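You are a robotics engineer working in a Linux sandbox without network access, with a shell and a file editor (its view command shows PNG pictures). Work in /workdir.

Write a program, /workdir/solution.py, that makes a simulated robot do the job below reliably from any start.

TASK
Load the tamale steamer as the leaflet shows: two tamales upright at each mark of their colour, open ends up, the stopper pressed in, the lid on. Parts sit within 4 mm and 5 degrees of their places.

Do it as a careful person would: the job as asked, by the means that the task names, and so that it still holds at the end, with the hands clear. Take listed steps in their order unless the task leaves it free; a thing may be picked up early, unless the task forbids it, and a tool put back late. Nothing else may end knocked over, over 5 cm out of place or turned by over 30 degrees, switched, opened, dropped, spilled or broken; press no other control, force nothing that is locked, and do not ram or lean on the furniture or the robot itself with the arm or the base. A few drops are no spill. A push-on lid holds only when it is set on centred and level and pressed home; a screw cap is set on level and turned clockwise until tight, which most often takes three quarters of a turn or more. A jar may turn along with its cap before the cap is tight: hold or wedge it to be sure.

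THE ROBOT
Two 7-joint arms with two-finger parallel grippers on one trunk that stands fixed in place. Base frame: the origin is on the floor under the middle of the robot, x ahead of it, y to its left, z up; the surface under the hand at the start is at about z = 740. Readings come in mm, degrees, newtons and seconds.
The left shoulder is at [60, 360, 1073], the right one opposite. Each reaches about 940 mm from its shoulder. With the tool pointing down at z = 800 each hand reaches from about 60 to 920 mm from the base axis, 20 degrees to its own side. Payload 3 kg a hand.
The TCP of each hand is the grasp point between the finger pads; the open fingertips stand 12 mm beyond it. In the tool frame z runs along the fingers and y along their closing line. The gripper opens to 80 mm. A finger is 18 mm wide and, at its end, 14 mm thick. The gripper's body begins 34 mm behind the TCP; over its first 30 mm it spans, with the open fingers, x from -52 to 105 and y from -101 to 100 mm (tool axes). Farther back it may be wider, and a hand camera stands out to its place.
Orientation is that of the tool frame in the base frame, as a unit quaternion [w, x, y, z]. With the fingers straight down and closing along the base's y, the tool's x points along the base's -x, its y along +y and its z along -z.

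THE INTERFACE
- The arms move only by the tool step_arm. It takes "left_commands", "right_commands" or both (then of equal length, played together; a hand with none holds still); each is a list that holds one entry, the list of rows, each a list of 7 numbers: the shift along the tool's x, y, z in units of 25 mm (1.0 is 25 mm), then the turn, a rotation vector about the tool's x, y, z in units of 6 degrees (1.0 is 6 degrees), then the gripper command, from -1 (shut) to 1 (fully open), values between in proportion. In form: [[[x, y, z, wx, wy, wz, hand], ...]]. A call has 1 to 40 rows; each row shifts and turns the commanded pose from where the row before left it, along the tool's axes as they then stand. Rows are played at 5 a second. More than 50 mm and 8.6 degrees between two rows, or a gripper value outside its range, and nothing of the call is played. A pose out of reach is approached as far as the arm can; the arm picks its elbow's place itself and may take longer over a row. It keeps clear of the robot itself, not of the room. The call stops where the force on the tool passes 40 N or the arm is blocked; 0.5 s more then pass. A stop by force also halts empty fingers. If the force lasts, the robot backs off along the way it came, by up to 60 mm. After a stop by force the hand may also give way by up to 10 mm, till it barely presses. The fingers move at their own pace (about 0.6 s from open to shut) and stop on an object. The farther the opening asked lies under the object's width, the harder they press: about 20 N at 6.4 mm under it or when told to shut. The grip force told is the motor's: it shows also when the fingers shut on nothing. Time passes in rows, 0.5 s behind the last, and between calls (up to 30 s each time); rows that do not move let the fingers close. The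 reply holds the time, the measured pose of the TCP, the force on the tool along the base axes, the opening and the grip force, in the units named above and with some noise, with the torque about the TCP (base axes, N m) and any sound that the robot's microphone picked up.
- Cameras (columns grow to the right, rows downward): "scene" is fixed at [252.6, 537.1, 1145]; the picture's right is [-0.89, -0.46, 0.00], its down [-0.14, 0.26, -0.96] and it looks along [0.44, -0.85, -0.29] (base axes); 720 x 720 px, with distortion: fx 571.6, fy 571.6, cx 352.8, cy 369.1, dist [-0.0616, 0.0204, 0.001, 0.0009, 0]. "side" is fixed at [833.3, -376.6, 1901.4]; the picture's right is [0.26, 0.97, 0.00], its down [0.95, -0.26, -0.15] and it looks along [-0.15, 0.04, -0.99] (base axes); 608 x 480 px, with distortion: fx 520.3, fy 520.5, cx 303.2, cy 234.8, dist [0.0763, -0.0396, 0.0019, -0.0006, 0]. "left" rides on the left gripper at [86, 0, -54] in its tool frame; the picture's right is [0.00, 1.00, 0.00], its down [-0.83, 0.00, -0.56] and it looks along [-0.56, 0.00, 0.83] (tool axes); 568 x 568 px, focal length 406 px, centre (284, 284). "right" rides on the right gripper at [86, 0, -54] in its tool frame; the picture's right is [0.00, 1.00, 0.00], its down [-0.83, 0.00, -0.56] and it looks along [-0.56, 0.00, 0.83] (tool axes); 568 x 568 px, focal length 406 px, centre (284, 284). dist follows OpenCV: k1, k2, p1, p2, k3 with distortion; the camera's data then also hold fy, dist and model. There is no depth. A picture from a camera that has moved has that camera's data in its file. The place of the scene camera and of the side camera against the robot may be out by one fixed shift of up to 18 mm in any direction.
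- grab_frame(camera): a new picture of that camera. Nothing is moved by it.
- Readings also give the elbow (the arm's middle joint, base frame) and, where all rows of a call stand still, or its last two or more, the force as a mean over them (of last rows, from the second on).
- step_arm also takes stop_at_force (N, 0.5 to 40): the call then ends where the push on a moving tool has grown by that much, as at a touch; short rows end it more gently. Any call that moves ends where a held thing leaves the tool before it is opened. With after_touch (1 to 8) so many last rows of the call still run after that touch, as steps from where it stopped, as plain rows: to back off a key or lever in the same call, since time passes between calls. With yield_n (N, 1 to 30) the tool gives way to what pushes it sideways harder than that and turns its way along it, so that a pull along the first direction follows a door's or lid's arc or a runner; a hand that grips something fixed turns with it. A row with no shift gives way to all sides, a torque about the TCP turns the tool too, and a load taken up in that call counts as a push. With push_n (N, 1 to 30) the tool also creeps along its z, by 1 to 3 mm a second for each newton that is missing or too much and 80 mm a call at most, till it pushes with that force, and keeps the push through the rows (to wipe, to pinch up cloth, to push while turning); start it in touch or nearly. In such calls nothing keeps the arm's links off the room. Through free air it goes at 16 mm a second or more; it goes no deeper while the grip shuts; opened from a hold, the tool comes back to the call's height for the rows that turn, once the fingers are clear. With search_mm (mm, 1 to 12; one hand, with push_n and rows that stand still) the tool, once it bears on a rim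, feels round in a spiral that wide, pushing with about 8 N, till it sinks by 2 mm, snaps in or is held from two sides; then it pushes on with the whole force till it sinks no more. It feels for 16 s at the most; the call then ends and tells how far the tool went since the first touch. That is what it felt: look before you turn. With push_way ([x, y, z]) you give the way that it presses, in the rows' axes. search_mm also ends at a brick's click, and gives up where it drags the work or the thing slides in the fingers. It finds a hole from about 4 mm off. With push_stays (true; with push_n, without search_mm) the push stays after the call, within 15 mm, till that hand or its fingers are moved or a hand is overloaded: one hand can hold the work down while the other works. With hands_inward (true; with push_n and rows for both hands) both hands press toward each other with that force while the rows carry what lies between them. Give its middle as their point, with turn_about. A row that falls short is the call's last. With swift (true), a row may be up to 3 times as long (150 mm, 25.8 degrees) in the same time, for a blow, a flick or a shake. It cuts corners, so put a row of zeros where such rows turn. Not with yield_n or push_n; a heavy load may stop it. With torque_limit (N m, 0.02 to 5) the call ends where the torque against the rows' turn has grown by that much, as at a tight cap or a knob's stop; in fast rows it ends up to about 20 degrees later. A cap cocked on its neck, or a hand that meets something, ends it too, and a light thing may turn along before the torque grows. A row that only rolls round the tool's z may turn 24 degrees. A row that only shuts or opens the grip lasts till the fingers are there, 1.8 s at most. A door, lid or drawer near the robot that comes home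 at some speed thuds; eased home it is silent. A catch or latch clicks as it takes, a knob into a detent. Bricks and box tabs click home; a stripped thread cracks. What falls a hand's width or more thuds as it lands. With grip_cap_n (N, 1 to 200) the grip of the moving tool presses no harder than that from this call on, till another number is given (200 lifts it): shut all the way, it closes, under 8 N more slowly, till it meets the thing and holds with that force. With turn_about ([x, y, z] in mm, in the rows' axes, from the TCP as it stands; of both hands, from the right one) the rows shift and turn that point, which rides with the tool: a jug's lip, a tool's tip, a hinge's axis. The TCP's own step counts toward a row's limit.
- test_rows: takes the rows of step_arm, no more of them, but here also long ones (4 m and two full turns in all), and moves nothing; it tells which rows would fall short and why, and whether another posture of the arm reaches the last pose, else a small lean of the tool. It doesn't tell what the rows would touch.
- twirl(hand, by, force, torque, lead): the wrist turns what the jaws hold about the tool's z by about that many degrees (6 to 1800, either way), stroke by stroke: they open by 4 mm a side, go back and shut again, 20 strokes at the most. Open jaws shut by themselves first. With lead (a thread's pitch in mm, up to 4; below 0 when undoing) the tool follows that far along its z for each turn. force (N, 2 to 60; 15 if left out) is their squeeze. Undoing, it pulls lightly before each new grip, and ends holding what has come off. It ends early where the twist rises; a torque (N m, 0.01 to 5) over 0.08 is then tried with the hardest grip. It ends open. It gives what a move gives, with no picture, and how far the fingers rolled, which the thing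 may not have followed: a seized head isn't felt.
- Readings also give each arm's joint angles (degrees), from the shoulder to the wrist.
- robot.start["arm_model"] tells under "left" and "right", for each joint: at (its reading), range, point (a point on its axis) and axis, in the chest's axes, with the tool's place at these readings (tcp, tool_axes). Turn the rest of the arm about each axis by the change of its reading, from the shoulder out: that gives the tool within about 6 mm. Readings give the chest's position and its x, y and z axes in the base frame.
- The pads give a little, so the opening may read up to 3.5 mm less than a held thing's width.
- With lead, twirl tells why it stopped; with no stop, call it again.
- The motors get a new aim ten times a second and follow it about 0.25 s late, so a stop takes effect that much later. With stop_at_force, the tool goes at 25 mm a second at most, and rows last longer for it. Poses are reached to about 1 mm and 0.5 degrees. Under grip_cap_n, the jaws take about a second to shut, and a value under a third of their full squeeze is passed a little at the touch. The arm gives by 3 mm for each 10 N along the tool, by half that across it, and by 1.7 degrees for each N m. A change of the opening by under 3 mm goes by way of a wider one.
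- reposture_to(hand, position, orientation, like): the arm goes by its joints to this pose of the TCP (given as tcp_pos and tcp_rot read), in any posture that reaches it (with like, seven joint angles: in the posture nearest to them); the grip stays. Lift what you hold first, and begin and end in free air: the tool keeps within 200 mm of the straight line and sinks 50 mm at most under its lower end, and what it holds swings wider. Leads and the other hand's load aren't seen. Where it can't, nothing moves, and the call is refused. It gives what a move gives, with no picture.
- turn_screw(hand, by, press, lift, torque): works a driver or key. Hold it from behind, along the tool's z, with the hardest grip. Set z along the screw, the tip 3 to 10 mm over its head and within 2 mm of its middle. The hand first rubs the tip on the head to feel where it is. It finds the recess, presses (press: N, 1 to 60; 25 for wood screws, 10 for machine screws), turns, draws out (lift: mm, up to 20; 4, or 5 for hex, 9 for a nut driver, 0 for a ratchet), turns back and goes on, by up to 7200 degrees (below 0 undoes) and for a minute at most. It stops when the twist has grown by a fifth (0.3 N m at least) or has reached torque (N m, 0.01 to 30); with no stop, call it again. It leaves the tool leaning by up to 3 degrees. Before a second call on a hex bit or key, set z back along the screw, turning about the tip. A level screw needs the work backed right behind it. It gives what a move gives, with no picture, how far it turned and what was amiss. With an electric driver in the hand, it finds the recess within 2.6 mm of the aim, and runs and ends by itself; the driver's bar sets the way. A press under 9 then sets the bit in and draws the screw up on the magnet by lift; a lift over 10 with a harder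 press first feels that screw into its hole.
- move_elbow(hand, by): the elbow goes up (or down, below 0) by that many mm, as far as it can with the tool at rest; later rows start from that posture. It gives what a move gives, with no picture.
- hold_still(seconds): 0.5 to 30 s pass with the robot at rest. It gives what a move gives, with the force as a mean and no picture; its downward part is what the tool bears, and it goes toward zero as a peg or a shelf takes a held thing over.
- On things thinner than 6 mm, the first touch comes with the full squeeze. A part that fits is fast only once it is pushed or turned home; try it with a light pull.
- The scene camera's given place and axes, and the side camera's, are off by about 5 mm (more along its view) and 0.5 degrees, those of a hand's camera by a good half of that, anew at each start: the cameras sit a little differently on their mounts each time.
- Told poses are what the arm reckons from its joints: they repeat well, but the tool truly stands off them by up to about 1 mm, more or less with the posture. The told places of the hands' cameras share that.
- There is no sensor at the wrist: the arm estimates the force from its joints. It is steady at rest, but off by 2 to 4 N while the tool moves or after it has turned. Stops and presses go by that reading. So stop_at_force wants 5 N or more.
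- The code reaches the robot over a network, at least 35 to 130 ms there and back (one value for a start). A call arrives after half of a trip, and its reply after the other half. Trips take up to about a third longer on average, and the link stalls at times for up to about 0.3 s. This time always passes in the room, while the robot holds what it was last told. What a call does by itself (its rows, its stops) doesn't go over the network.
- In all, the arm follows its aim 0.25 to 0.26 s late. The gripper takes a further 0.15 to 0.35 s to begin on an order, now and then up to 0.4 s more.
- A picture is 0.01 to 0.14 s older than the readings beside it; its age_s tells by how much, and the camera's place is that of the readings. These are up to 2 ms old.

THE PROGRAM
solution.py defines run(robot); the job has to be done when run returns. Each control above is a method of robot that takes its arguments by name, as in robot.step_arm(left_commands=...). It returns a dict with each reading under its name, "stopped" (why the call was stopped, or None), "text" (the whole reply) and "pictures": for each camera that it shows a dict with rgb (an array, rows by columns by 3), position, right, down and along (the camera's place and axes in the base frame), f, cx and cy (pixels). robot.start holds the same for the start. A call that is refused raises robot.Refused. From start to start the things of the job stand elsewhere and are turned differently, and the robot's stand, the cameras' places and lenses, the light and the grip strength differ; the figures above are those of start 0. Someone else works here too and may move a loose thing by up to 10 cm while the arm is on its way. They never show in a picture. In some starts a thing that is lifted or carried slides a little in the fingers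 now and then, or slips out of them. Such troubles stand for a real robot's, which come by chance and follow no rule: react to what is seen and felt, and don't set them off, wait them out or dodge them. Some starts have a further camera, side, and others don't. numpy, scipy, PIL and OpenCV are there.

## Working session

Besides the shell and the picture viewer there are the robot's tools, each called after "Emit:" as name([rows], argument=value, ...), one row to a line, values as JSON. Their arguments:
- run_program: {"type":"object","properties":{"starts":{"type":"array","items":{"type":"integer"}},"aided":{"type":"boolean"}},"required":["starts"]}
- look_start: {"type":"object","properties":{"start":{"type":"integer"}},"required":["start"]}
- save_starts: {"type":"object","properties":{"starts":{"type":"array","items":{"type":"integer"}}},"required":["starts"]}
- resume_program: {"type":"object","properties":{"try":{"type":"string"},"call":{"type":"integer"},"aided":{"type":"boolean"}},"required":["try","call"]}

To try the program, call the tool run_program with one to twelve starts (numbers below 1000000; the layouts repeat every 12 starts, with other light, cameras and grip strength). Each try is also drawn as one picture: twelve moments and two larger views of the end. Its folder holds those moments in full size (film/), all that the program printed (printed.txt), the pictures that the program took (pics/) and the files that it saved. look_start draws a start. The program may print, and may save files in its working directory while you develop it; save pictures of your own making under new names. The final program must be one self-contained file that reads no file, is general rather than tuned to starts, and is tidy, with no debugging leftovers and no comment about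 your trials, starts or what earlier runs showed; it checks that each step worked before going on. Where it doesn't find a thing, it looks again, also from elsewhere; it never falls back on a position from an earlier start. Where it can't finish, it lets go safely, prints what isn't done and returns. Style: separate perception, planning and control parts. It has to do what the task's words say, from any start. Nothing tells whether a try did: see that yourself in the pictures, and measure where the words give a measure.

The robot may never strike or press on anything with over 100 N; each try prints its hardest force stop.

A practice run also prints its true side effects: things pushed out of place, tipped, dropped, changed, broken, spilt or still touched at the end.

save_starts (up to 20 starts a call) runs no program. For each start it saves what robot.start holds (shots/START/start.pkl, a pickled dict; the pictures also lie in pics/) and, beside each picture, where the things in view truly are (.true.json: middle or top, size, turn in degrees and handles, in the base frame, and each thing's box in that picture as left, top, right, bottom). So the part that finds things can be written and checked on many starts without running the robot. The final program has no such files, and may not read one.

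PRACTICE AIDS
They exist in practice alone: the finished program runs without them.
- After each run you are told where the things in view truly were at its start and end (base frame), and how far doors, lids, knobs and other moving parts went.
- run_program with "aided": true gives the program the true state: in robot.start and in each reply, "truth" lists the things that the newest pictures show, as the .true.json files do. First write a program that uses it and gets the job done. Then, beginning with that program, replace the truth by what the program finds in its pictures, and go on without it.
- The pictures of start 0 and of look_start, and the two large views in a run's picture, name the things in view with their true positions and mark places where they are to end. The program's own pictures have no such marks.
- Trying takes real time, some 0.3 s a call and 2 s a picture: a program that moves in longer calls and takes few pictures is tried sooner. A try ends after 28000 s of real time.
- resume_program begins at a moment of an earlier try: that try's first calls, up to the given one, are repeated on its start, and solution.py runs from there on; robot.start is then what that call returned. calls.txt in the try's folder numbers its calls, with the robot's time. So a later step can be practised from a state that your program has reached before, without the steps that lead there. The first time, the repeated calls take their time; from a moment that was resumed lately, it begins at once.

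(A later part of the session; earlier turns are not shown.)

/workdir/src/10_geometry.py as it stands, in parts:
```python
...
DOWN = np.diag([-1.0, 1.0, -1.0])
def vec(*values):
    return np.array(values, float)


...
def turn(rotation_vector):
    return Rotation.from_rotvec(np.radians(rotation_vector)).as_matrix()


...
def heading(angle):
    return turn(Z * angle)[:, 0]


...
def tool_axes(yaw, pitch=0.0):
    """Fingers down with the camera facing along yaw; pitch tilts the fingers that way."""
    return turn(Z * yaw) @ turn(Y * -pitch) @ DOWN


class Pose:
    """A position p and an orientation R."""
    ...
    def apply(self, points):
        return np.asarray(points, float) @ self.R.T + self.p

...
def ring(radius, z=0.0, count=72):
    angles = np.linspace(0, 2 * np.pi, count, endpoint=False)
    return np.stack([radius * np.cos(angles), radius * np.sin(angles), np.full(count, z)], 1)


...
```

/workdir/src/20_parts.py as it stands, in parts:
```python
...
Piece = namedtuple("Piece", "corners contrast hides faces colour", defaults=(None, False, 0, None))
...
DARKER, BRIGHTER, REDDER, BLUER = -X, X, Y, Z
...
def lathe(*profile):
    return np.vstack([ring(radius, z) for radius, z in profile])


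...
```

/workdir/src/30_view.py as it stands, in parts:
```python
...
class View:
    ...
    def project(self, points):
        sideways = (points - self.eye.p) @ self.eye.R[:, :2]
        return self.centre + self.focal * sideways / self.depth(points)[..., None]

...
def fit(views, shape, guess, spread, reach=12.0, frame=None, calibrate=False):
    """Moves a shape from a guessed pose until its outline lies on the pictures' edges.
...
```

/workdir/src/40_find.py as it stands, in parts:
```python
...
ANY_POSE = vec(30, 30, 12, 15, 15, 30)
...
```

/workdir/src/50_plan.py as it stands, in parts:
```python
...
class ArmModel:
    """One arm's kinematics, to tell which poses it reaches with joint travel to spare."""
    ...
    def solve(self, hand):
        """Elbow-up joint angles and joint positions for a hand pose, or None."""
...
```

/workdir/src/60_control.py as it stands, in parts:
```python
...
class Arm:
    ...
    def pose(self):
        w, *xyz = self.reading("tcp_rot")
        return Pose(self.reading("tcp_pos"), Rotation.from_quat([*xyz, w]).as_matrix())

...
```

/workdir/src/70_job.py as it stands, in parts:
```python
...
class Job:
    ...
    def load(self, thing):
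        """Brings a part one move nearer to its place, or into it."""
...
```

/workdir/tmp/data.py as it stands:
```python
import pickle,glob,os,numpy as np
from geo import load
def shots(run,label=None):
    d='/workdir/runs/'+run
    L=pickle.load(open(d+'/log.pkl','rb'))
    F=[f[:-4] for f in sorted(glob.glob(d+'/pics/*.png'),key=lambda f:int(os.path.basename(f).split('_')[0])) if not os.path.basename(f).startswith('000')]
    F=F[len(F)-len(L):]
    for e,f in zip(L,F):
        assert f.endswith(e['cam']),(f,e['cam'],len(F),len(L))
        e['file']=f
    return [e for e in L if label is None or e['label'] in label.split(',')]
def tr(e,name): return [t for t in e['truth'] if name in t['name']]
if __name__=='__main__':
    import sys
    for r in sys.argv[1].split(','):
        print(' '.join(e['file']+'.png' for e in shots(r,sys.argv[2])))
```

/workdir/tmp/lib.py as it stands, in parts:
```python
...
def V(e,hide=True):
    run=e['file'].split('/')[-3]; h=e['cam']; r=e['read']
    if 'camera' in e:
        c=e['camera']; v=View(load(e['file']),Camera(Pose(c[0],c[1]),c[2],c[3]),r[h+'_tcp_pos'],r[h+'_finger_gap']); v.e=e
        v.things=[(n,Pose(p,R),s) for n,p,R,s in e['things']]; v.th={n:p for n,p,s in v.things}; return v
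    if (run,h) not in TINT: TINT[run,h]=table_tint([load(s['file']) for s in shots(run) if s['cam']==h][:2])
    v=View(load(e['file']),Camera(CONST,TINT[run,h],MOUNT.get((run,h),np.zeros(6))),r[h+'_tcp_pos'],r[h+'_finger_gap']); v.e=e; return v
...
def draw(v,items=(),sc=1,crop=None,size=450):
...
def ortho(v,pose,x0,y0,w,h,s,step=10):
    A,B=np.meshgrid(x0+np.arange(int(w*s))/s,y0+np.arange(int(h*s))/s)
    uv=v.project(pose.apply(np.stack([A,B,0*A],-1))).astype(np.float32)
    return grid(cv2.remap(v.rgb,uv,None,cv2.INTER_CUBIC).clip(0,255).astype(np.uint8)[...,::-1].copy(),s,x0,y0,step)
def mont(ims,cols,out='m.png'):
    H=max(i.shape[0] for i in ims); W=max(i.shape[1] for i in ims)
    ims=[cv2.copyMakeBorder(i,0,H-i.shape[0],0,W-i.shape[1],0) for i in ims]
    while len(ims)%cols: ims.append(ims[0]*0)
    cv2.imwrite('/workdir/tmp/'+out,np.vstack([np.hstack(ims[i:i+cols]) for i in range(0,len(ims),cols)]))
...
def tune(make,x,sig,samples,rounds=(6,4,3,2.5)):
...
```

View /workdir/tmp/m.png

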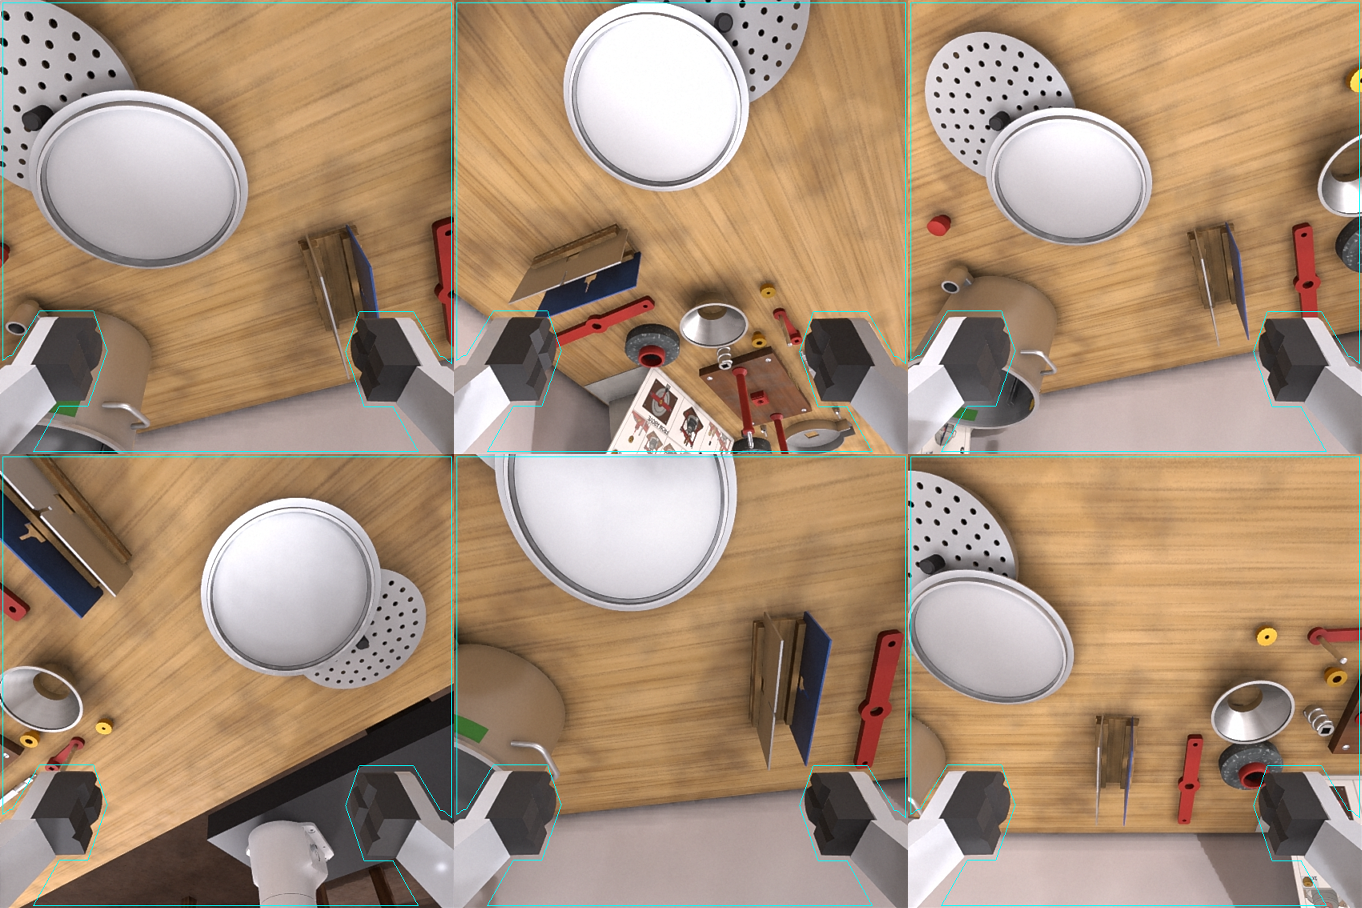

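```bash
cd /workdir; sed -n 22,35p runs/024_start6/calls.txt | cut -c1-200; echo; cd tmp; cat > a.py <<'E'
from lib import *
S=shots('024_start2')
for i,e in enumerate(S[6:22],6): print(i,e['label'],e['cam'],e['n'],[ (t['name'][:9],t['centre'],t['tilt']) for t in e['truth'] or [] if 'lid' in t['name'] or 'wide' in t['name']])
S5=shots('024_start5')
ims=[draw(V(e),sc=.8) for e in [S[12],S[14],S[17],S[18]]+S5[11:13]]
mont(ims,3)
E
python3 a.py; sed -n 49,64p ../runs/024_start2/calls.txt | cut -c1-200
```

```text
22 41.2 s step_arm
23 45.3 s step_arm
24 48.0 s step_arm
25 49.0 s step_arm
26 49.9 s step_arm
27 50.9 s step_arm
28 52.0 s step_arm
29 53.4 s step_arm
30 58.0 s step_arm
31 60.0 s step_arm
32 61.9 s step_arm
33 63.0 s step_arm
34 64.5 s step_arm
35 68.7 s step_arm

6 calibrate right 17 [('wide divi', [617.0, 116.0, 788.0], 0), ('steamer l', [852.0, -1.0, 766.0], 0)]
7 close_view right 19 [('wide divi', [617.0, 116.0, 788.0], 0), ('steamer l', [852.0, -1.0, 766.0], 0)]
8 close_view right 21 [('wide divi', [617.0, 116.0, 788.0], 0), ('steamer l', [852.0, -1.0, 766.0], 0)]
9 close_view right 30 [('wide divi', [617.0, 116.0, 788.0], 0), ('steamer l', [936.0, -35.0, 766.0], 0)]
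10 close_view right 32 [('wide divi', [617.0, 116.0, 788.0], 0), ('steamer l', [936.0, -35.0, 766.0], 0)]
11 close_view right 34 [('wide divi', [617.0, 116.0, 788.0], 0), ('steamer l', [936.0, -35.0, 766.0], 0)]
12 close_view right 44 [('wide divi', [536.0, 184.0, 788.0], 2), ('steamer l', [845.0, 1.0, 766.0], 0)]
13 close_view right 46 [('wide divi', [536.0, 184.0, 788.0], 2), ('steamer l', [845.0, 1.0, 766.0], 0)]
14 close_view right 48 [('wide divi', [536.0, 184.0, 788.0], 2), ('steamer l', [845.0, 1.0, 766.0], 0)]
15 close_view right 63 [('wide divi', [536.0, 184.0, 788.0], 2), ('steamer l', [438.0, 18.0, 766.0], 0)]
16 close_view right 65 [('wide divi', [536.0, 184.0, 788.0], 2), ('steamer l', [438.0, 18.0, 766.0], 0)]
17 inspect right 76 [('wide divi', [536.0, 184.0, 788.0], 2), ('steamer l', [678.0, -208.0, 844.0], 74)]
18 close_view right 78 [('wide divi', [536.0, 184.0, 788.0], 2), ('steamer l', [678.0, -208.0, 844.0], 74)]
19 close_view right 80 [('wide divi', [536.0, 184.0, 788.0], 2), ('steamer l', [678.0, -208.0, 844.0], 74)]
20 close_view right 82 [('wide divi', [536.0, 184.0, 788.0], 2), ('steamer l', [678.0, -208.0, 844.0], 74)]
21 close_view right 84 [('wide divi', [536.0, 184.0, 788.0], 2), ('steamer l', [678.0, -208.0, 844.0], 74)]
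49 122.8 s step_arm
50 126.8 s step_arm
51 129.4 s step_arm
52 130.4 s step_arm
53 131.4 s step_arm
54 133.1 s step_arm
55 134.5 s step_arm
56 140.0 s step_arm
57 142.0 s step_arm
58 144.0 s step_arm
59 145.2 s step_arm
60 146.6 s step_arm
61 149.9 s step_arm
62 153.5 s step_arm
63 153.6 s grab_frame
64 156.7 s step_arm
```

View /workdir/tmp/m.png

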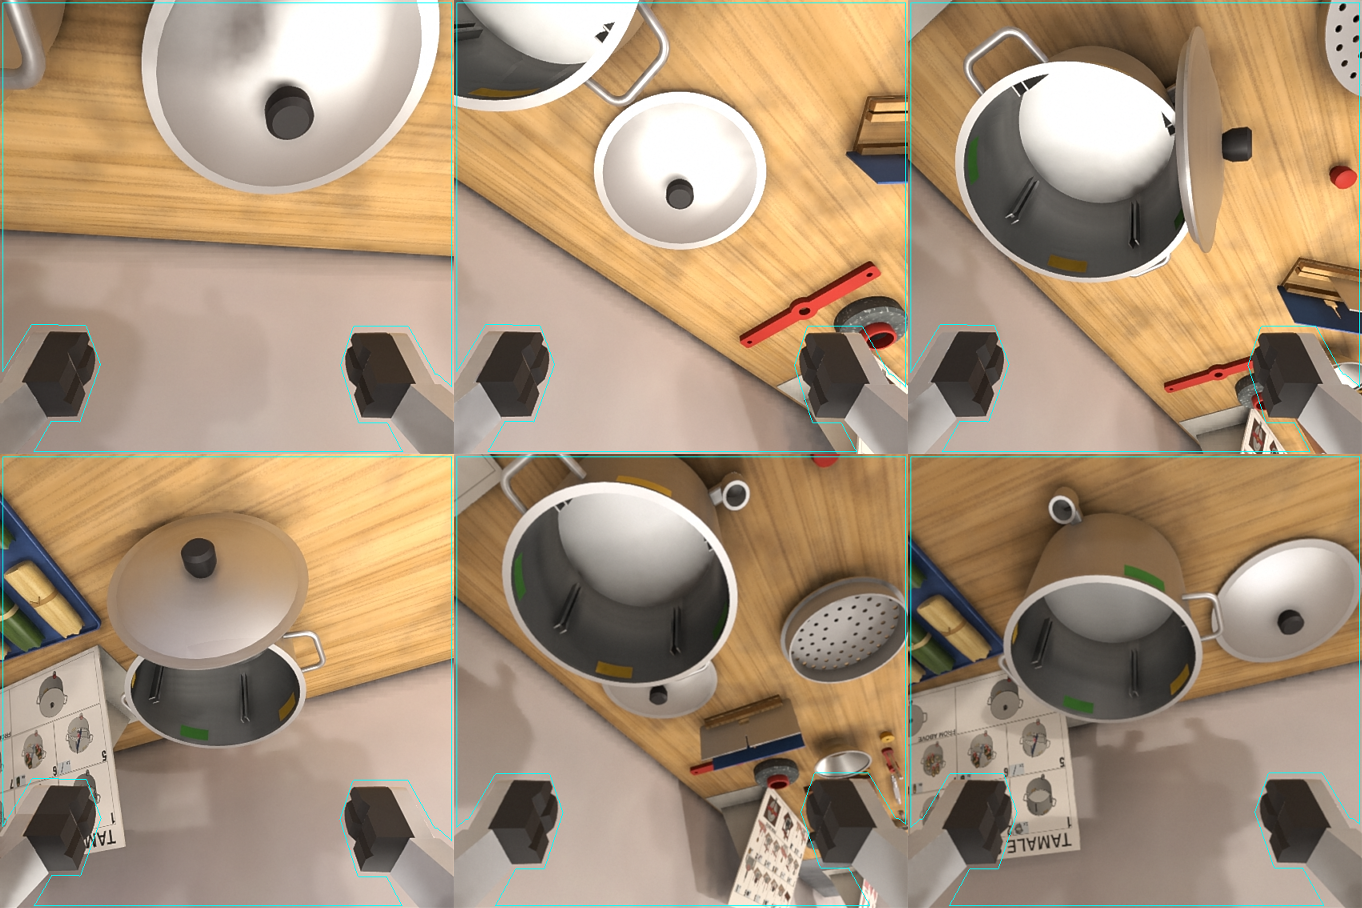

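```bash
cd /workdir/tmp; cat > a.py <<'E'
from lib import *
import glob
for run in [os.path.basename(d) for d in glob.glob('../runs/017*')][:3]+['024_start4']:
    print(run,[(e['step'][:4],round(e['read']['right_finger_gap']),e['read']['right_ft_force'][2]) for e in shots(run) if e['step'] in('rack','lid') and e['label'] in('lower_into_pot','inspect','look_into_pot')])
S=shots('024_start5'); vs=[V(e) for e in S if e['label'] in('close_view','search') and e['n']>30][:12]
P=Pose((578,12,798),DOWN)
ok=[v for v in vs if (abs(v.project(P.p)-284)<170).all()]
print(len(ok))
ims=[ortho(v,Pose((578,12,798)),-110,-110,220,220,2.2,1000) for v in ok[:3]]
S=shots('024_start6'); ws=[V(e) for e in S[9:13]]
sh=[Piece(ring(93.6,0)),Piece(ring(103.9,12))]
f=fit(ws,sh,Pose((544,16,793),DOWN),ANY_POSE,20); f=fit(ws,sh,f.pose,ANY_POSE,6); print(f.pose.p,f.pose.tilt,f.support)
ims+=[draw(v,[(sh,f.pose)],crop=True,size=484) for v in ws[:3]]
mont(ims,3)
st=pickle.load(open('../shots/0/start.pkl','rb'))
for side,ys in (('left',(-120,-90,-60,60,90,120)),('right',(120,90,60,-60,-90,-120))):
    m=ArmModel(st,side); print(side,m.low,m.high)
    for p in ((480,0,950),(560,0,950),(640,0,950),(560,0,1020)):
        for pit in (70,85,100):
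            print(p,pit,[(y,None if (s:=m.solve(Pose(p,tool_axes(y,pit*(1 if i<3 else -1))))) is None else s[0][[2,4,5]].round().astype(int).tolist()) for i,y in enumerate(ys)])
E
python3 a.py
```

```text
017_start10 [('rack', 15, -1.6), ('rack', 80, 0.0), ('lid', 31, -2.4), ('lid', 80, -1.4), ('lid', 80, -0.9), ('lid', 80, -1.0), ('lid', 80, -1.6), ('lid', 80, -1.6), ('lid', 80, -0.9), ('lid', 80, -0.9)]
017_start21 [('rack', 15, -2.2), ('rack', 80, 0.3), ('lid', 31, -0.3), ('lid', 80, -0.2)]
024_start4 [('rack', 80, 0.7), ('rack', 80, 1.8), ('rack', 15, -3.5), ('rack', 80, 1.5)]
6
[547.88  15.95 793.21] 174.91555130320012 0.7201930292126095
left [-159.  -94.  -45.   36. -159.  -28. -204.] [159.  94.  45. 158. 159. 174. 114.]
(480, 0, 950) 70 [(-120, [11, 69, 76]), (-90, [14, 101, 56]), (-60, [34, 146, 39]), (60, [11, 69, 76]), (90, [14, 101, 56]), (120, None)]
(480, 0, 950) 85 [(-120, [12, 75, 88]), (-90, [13, 107, 72]), (-60, None), (60, [12, 75, 88]), (90, [13, 107, 72]), (120, None)]
(480, 0, 950) 100 [(-120, [13, 79, 99]), (-90, [13, 109, 88]), (-60, None), (60, [13, 79, 99]), (90, [13, 109, 88]), (120, None)]
(560, 0, 950) 70 [(-120, [13, 63, 79]), (-90, [21, 92, 54]), (-60, [27, 136, 36]), (60, [13, 63, 79]), (90, [21, 92, 54]), (120, None)]
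(560, 0, 950) 85 [(-120, [15, 70, 89]), (-90, [21, 99, 68]), (-60, [19, 141, 58]), (60, [15, 70, 89]), (90, [21, 99, 68]), (120, None)]
(560, 0, 950) 100 [(-120, [17, 75, 99]), (-90, [20, 103, 83]), (-60, [18, 142, 79]), (60, [17, 75, 99]), (90, [20, 103, 83]), (120, None)]
(640, 0, 950) 70 [(-120, [15, 57, 83]), (-90, [25, 81, 53]), (-60, [39, 125, 27]), (60, [15, 57, 83]), (90, [25, 81, 53]), (120, None)]
(640, 0, 950) 85 [(-120, [17, 65, 91]), (-90, [26, 90, 64]), (-60, [30, 132, 50]), (60, [17, 65, 91]), (90, [26, 90, 64]), (120, None)]
(640, 0, 950) 100 [(-120, [20, 72, 100]), (-90, [26, 96, 77]), (-60, [25, 135, 70]), (60, [20, 72, 100]), (90, [26, 96, 77]), (120, None)]
(560, 0, 1020) 70 [(-120, [10, 64, 83]), (-90, [14, 90, 57]), (-60, [21, 130, 33]), (60, [10, 64, 83]), (90, [14, 90, 57]), (120, None)]
(560, 0, 1020) 85 [(-120, [12, 72, 92]), (-90, [14, 100, 71]), (-60, [20, 140, 52]), (60, [12, 72, 92]), (90, [14, 100, 71]), (120, None)]
(560, 0, 1020) 100 [(-120, [14, 79, 102]), (-90, [15, 107, 84]), (-60, [18, 144, 73]), (60, [14, 79, 102]), (90, [15, 107, 84]), (120, None)]
right [-159.  -94.  -45.   36. -159.  -28. -204.] [159.  94.  45. 158. 159. 174. 114.]
(480, 0, 950) 70 [(120, [11, 69, 76]), (90, [14, 101, 56]), (60, [34, 146, 39]), (-60, [11, 69, 76]), (-90, [14, 101, 56]), (-120, None)]
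(480, 0, 950) 85 [(120, [12, 75, 88]), (90, [13, 107, 72]), (60, None), (-60, [12, 75, 88]), (-90, [13, 107, 72]), (-120, None)]
(480, 0, 950) 100 [(120, [13, 79, 99]), (90, [13, 109, 88]), (60, None), (-60, [13, 79, 99]), (-90, [13, 109, 88]), (-120, None)]
(560, 0, 950) 70 [(120, [13, 63, 79]), (90, [21, 92, 54]), (60, [27, 136, 36]), (-60, [13, 63, 79]), (-90, [21, 92, 54]), (-120, None)]
(560, 0, 950) 85 [(120, [15, 70, 89]), (90, [21, 99, 68]), (60, [19, 141, 58]), (-60, [15, 70, 89]), (-90, [21, 99, 68]), (-120, None)]
(560, 0, 950) 100 [(120, [17, 75, 99]), (90, [20, 103, 83]), (60, [18, 142, 79]), (-60, [17, 75, 99]), (-90, [20, 103, 83]), (-120, None)]
(640, 0, 950) 70 [(120, [15, 57, 83]), (90, [25, 81, 53]), (60, [39, 125, 27]), (-60, [15, 57, 83]), (-90, [25, 81, 53]), (-120, None)]
(640, 0, 950) 85 [(120, [17, 65, 91]), (90, [26, 90, 64]), (60, [30, 132, 50]), (-60, [17, 65, 91]), (-90, [26, 90, 64]), (-120, None)]
(640, 0, 950) 100 [(120, [20, 72, 100]), (90, [26, 96, 77]), (60, [25, 135, 70]), (-60, [20, 72, 100]), (-90, [26, 96, 77]), (-120, None)]
(560, 0, 1020) 70 [(120, [10, 64, 83]), (90, [14, 90, 57]), (60, [21, 130, 33]), (-60, [10, 64, 83]), (-90, [14, 90, 57]), (-120, None)]
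(560, 0, 1020) 85 [(120, [12, 72, 92]), (90, [14, 100, 71]), (60, [20, 140, 53]), (-60, [12, 72, 92]), (-90, [14, 100, 71]), (-120, None)]
(560, 0, 1020) 100 [(120, [14, 79, 102]), (90, [15, 107, 85]), (60, [18, 144, 73]), (-60, [14, 79, 102]), (-90, [15, 107, 85]), (-120, None)]
```

View /workdir/tmp/m.png

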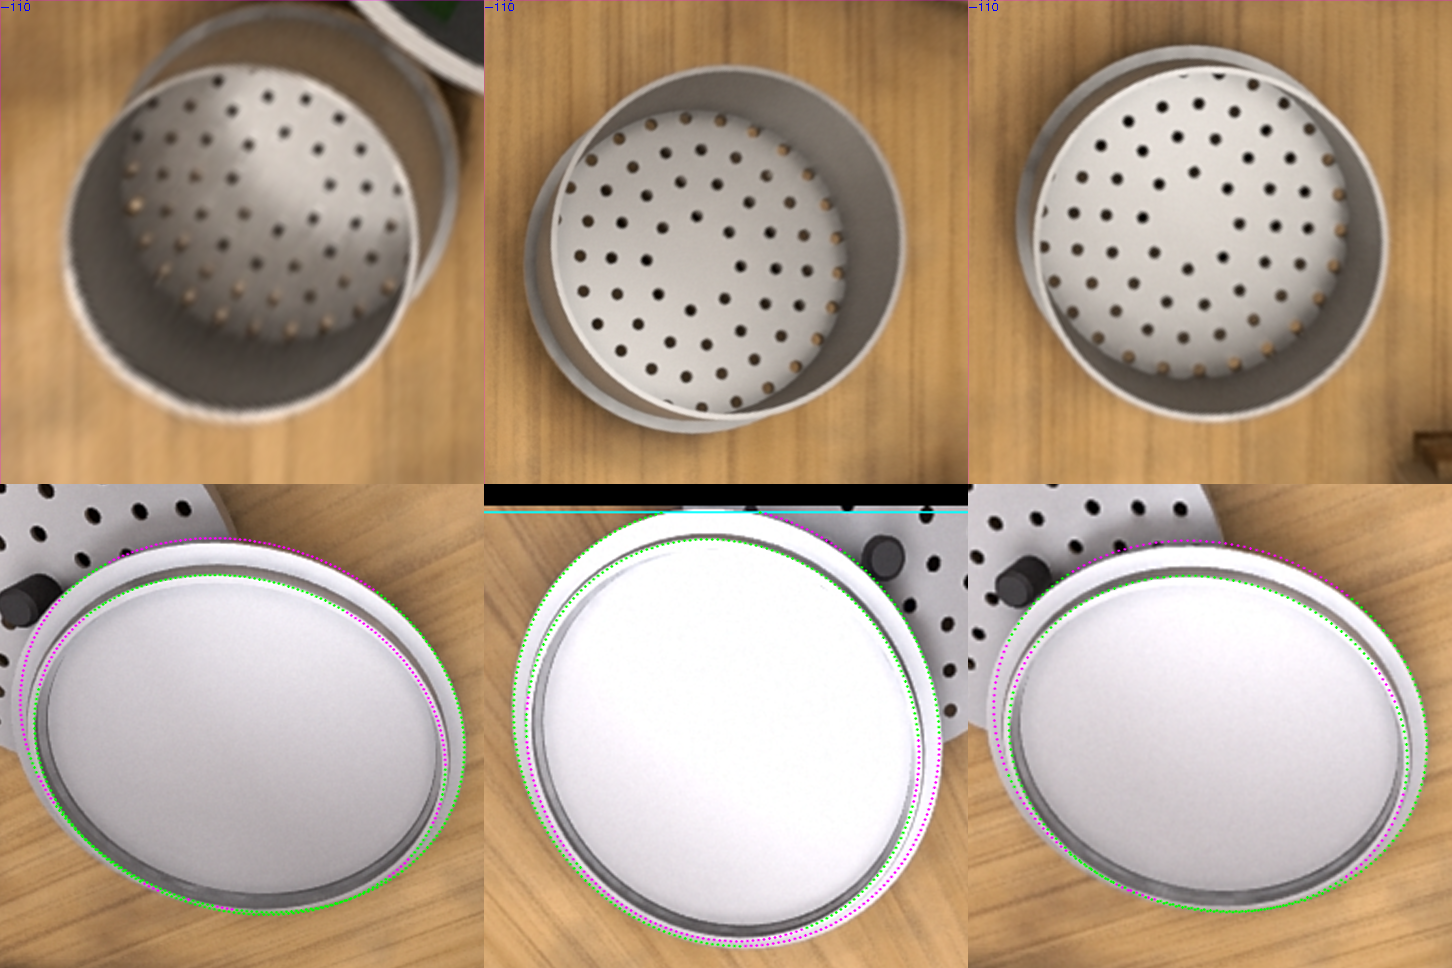

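```bash
cd /workdir/tmp; cat > a.py <<'E'
from lib import *
S=shots('024_start5'); vs=[V(e) for e in S if e['label'] in('close_view','search') and e['n']>30][:12]
P=Pose((578,12,798),DOWN)
ok=[v for v in vs if (abs(v.project(P.p)-284)<170).all()]
mk=lambda x,v=None:[Piece(ring(x[2],0),DARKER),Piece(ring(x[0],0),BRIGHTER,True),Piece(lathe((86.7,x[1]),(86.7,32)))]
s=[ok,P,vec(3,3,3,1,1,0)]; x=tune(mk,[80,30,77.5],1,[s],(3,2.5,2.5)); print(s[1].p,s[1].tilt)
ims=[draw(v,[(mk(x),s[1])],crop=True,size=484) for v in ok[:3]]
for sh in (mk(x),mk(x)[1:],[mk(x)[1]._replace(contrast=None),mk(x)[2]]): print([round(fit([v],sh,s[1],ANY_POSE/5,3).support,2) for v in ok])
S=shots('024_start6'); ws=[V(e) for e in S[9:13]]
mk=lambda x,v=None:[Piece(ring(x[2],0),DARKER),Piece(ring(x[0],0),BRIGHTER,True),Piece(lathe((103.9,x[1]),(103.9,12)))]
best=max((fit(ws,mk([96,9,93]),Pose((544,16,767),turn(heading(a)*172))*Pose(Z*-26),ANY_POSE,6) for a in range(0,360,30)),key=lambda f:f.support)
s=[ws,best.pose,vec(3,3,3,1,1,1)]; x=tune(mk,[96,9,93],1,[s],(3,2.5,2.5)); print(s[1].apply(Z*26),s[1].tilt,best.support)
for sh in (mk(x),mk(x)[1:],[mk(x)[1]._replace(contrast=None),mk(x)[2]]): print([round(fit([v],sh,s[1],ANY_POSE/5,3).support,2) for v in ws])
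ims+=[draw(v,[(mk(x),s[1])],crop=True,size=484) for v in ws[:3]]
mont(ims,3)
E
python3 a.py
```

```text
tuned [80.65, 30.05, 77.61] med 0.33
[578.1   12.33 799.  ] 179.82081808195565
[np.float64(0.86), np.float64(1.0), np.float64(0.98), np.float64(1.0), np.float64(0.99), np.float64(0.99)]
[np.float64(0.91), np.float64(1.0), np.float64(0.99), np.float64(1.0), np.float64(0.99), np.float64(1.0)]
[np.float64(0.98), np.float64(0.99), np.float64(0.98), np.float64(0.98), np.float64(0.98), np.float64(0.99)]
tuned [94.74, 8.01, 91.75] med 0.31
[544.45  16.   768.99] 172.2095130961104 0.7300835570309366
[np.float64(0.93), np.float64(0.91), np.float64(0.95), np.float64(0.93)]
[np.float64(0.91), np.float64(0.98), np.float64(0.99), np.float64(0.91)]
[np.float64(0.85), np.float64(0.83), np.float64(0.9), np.float64(0.81)]
```

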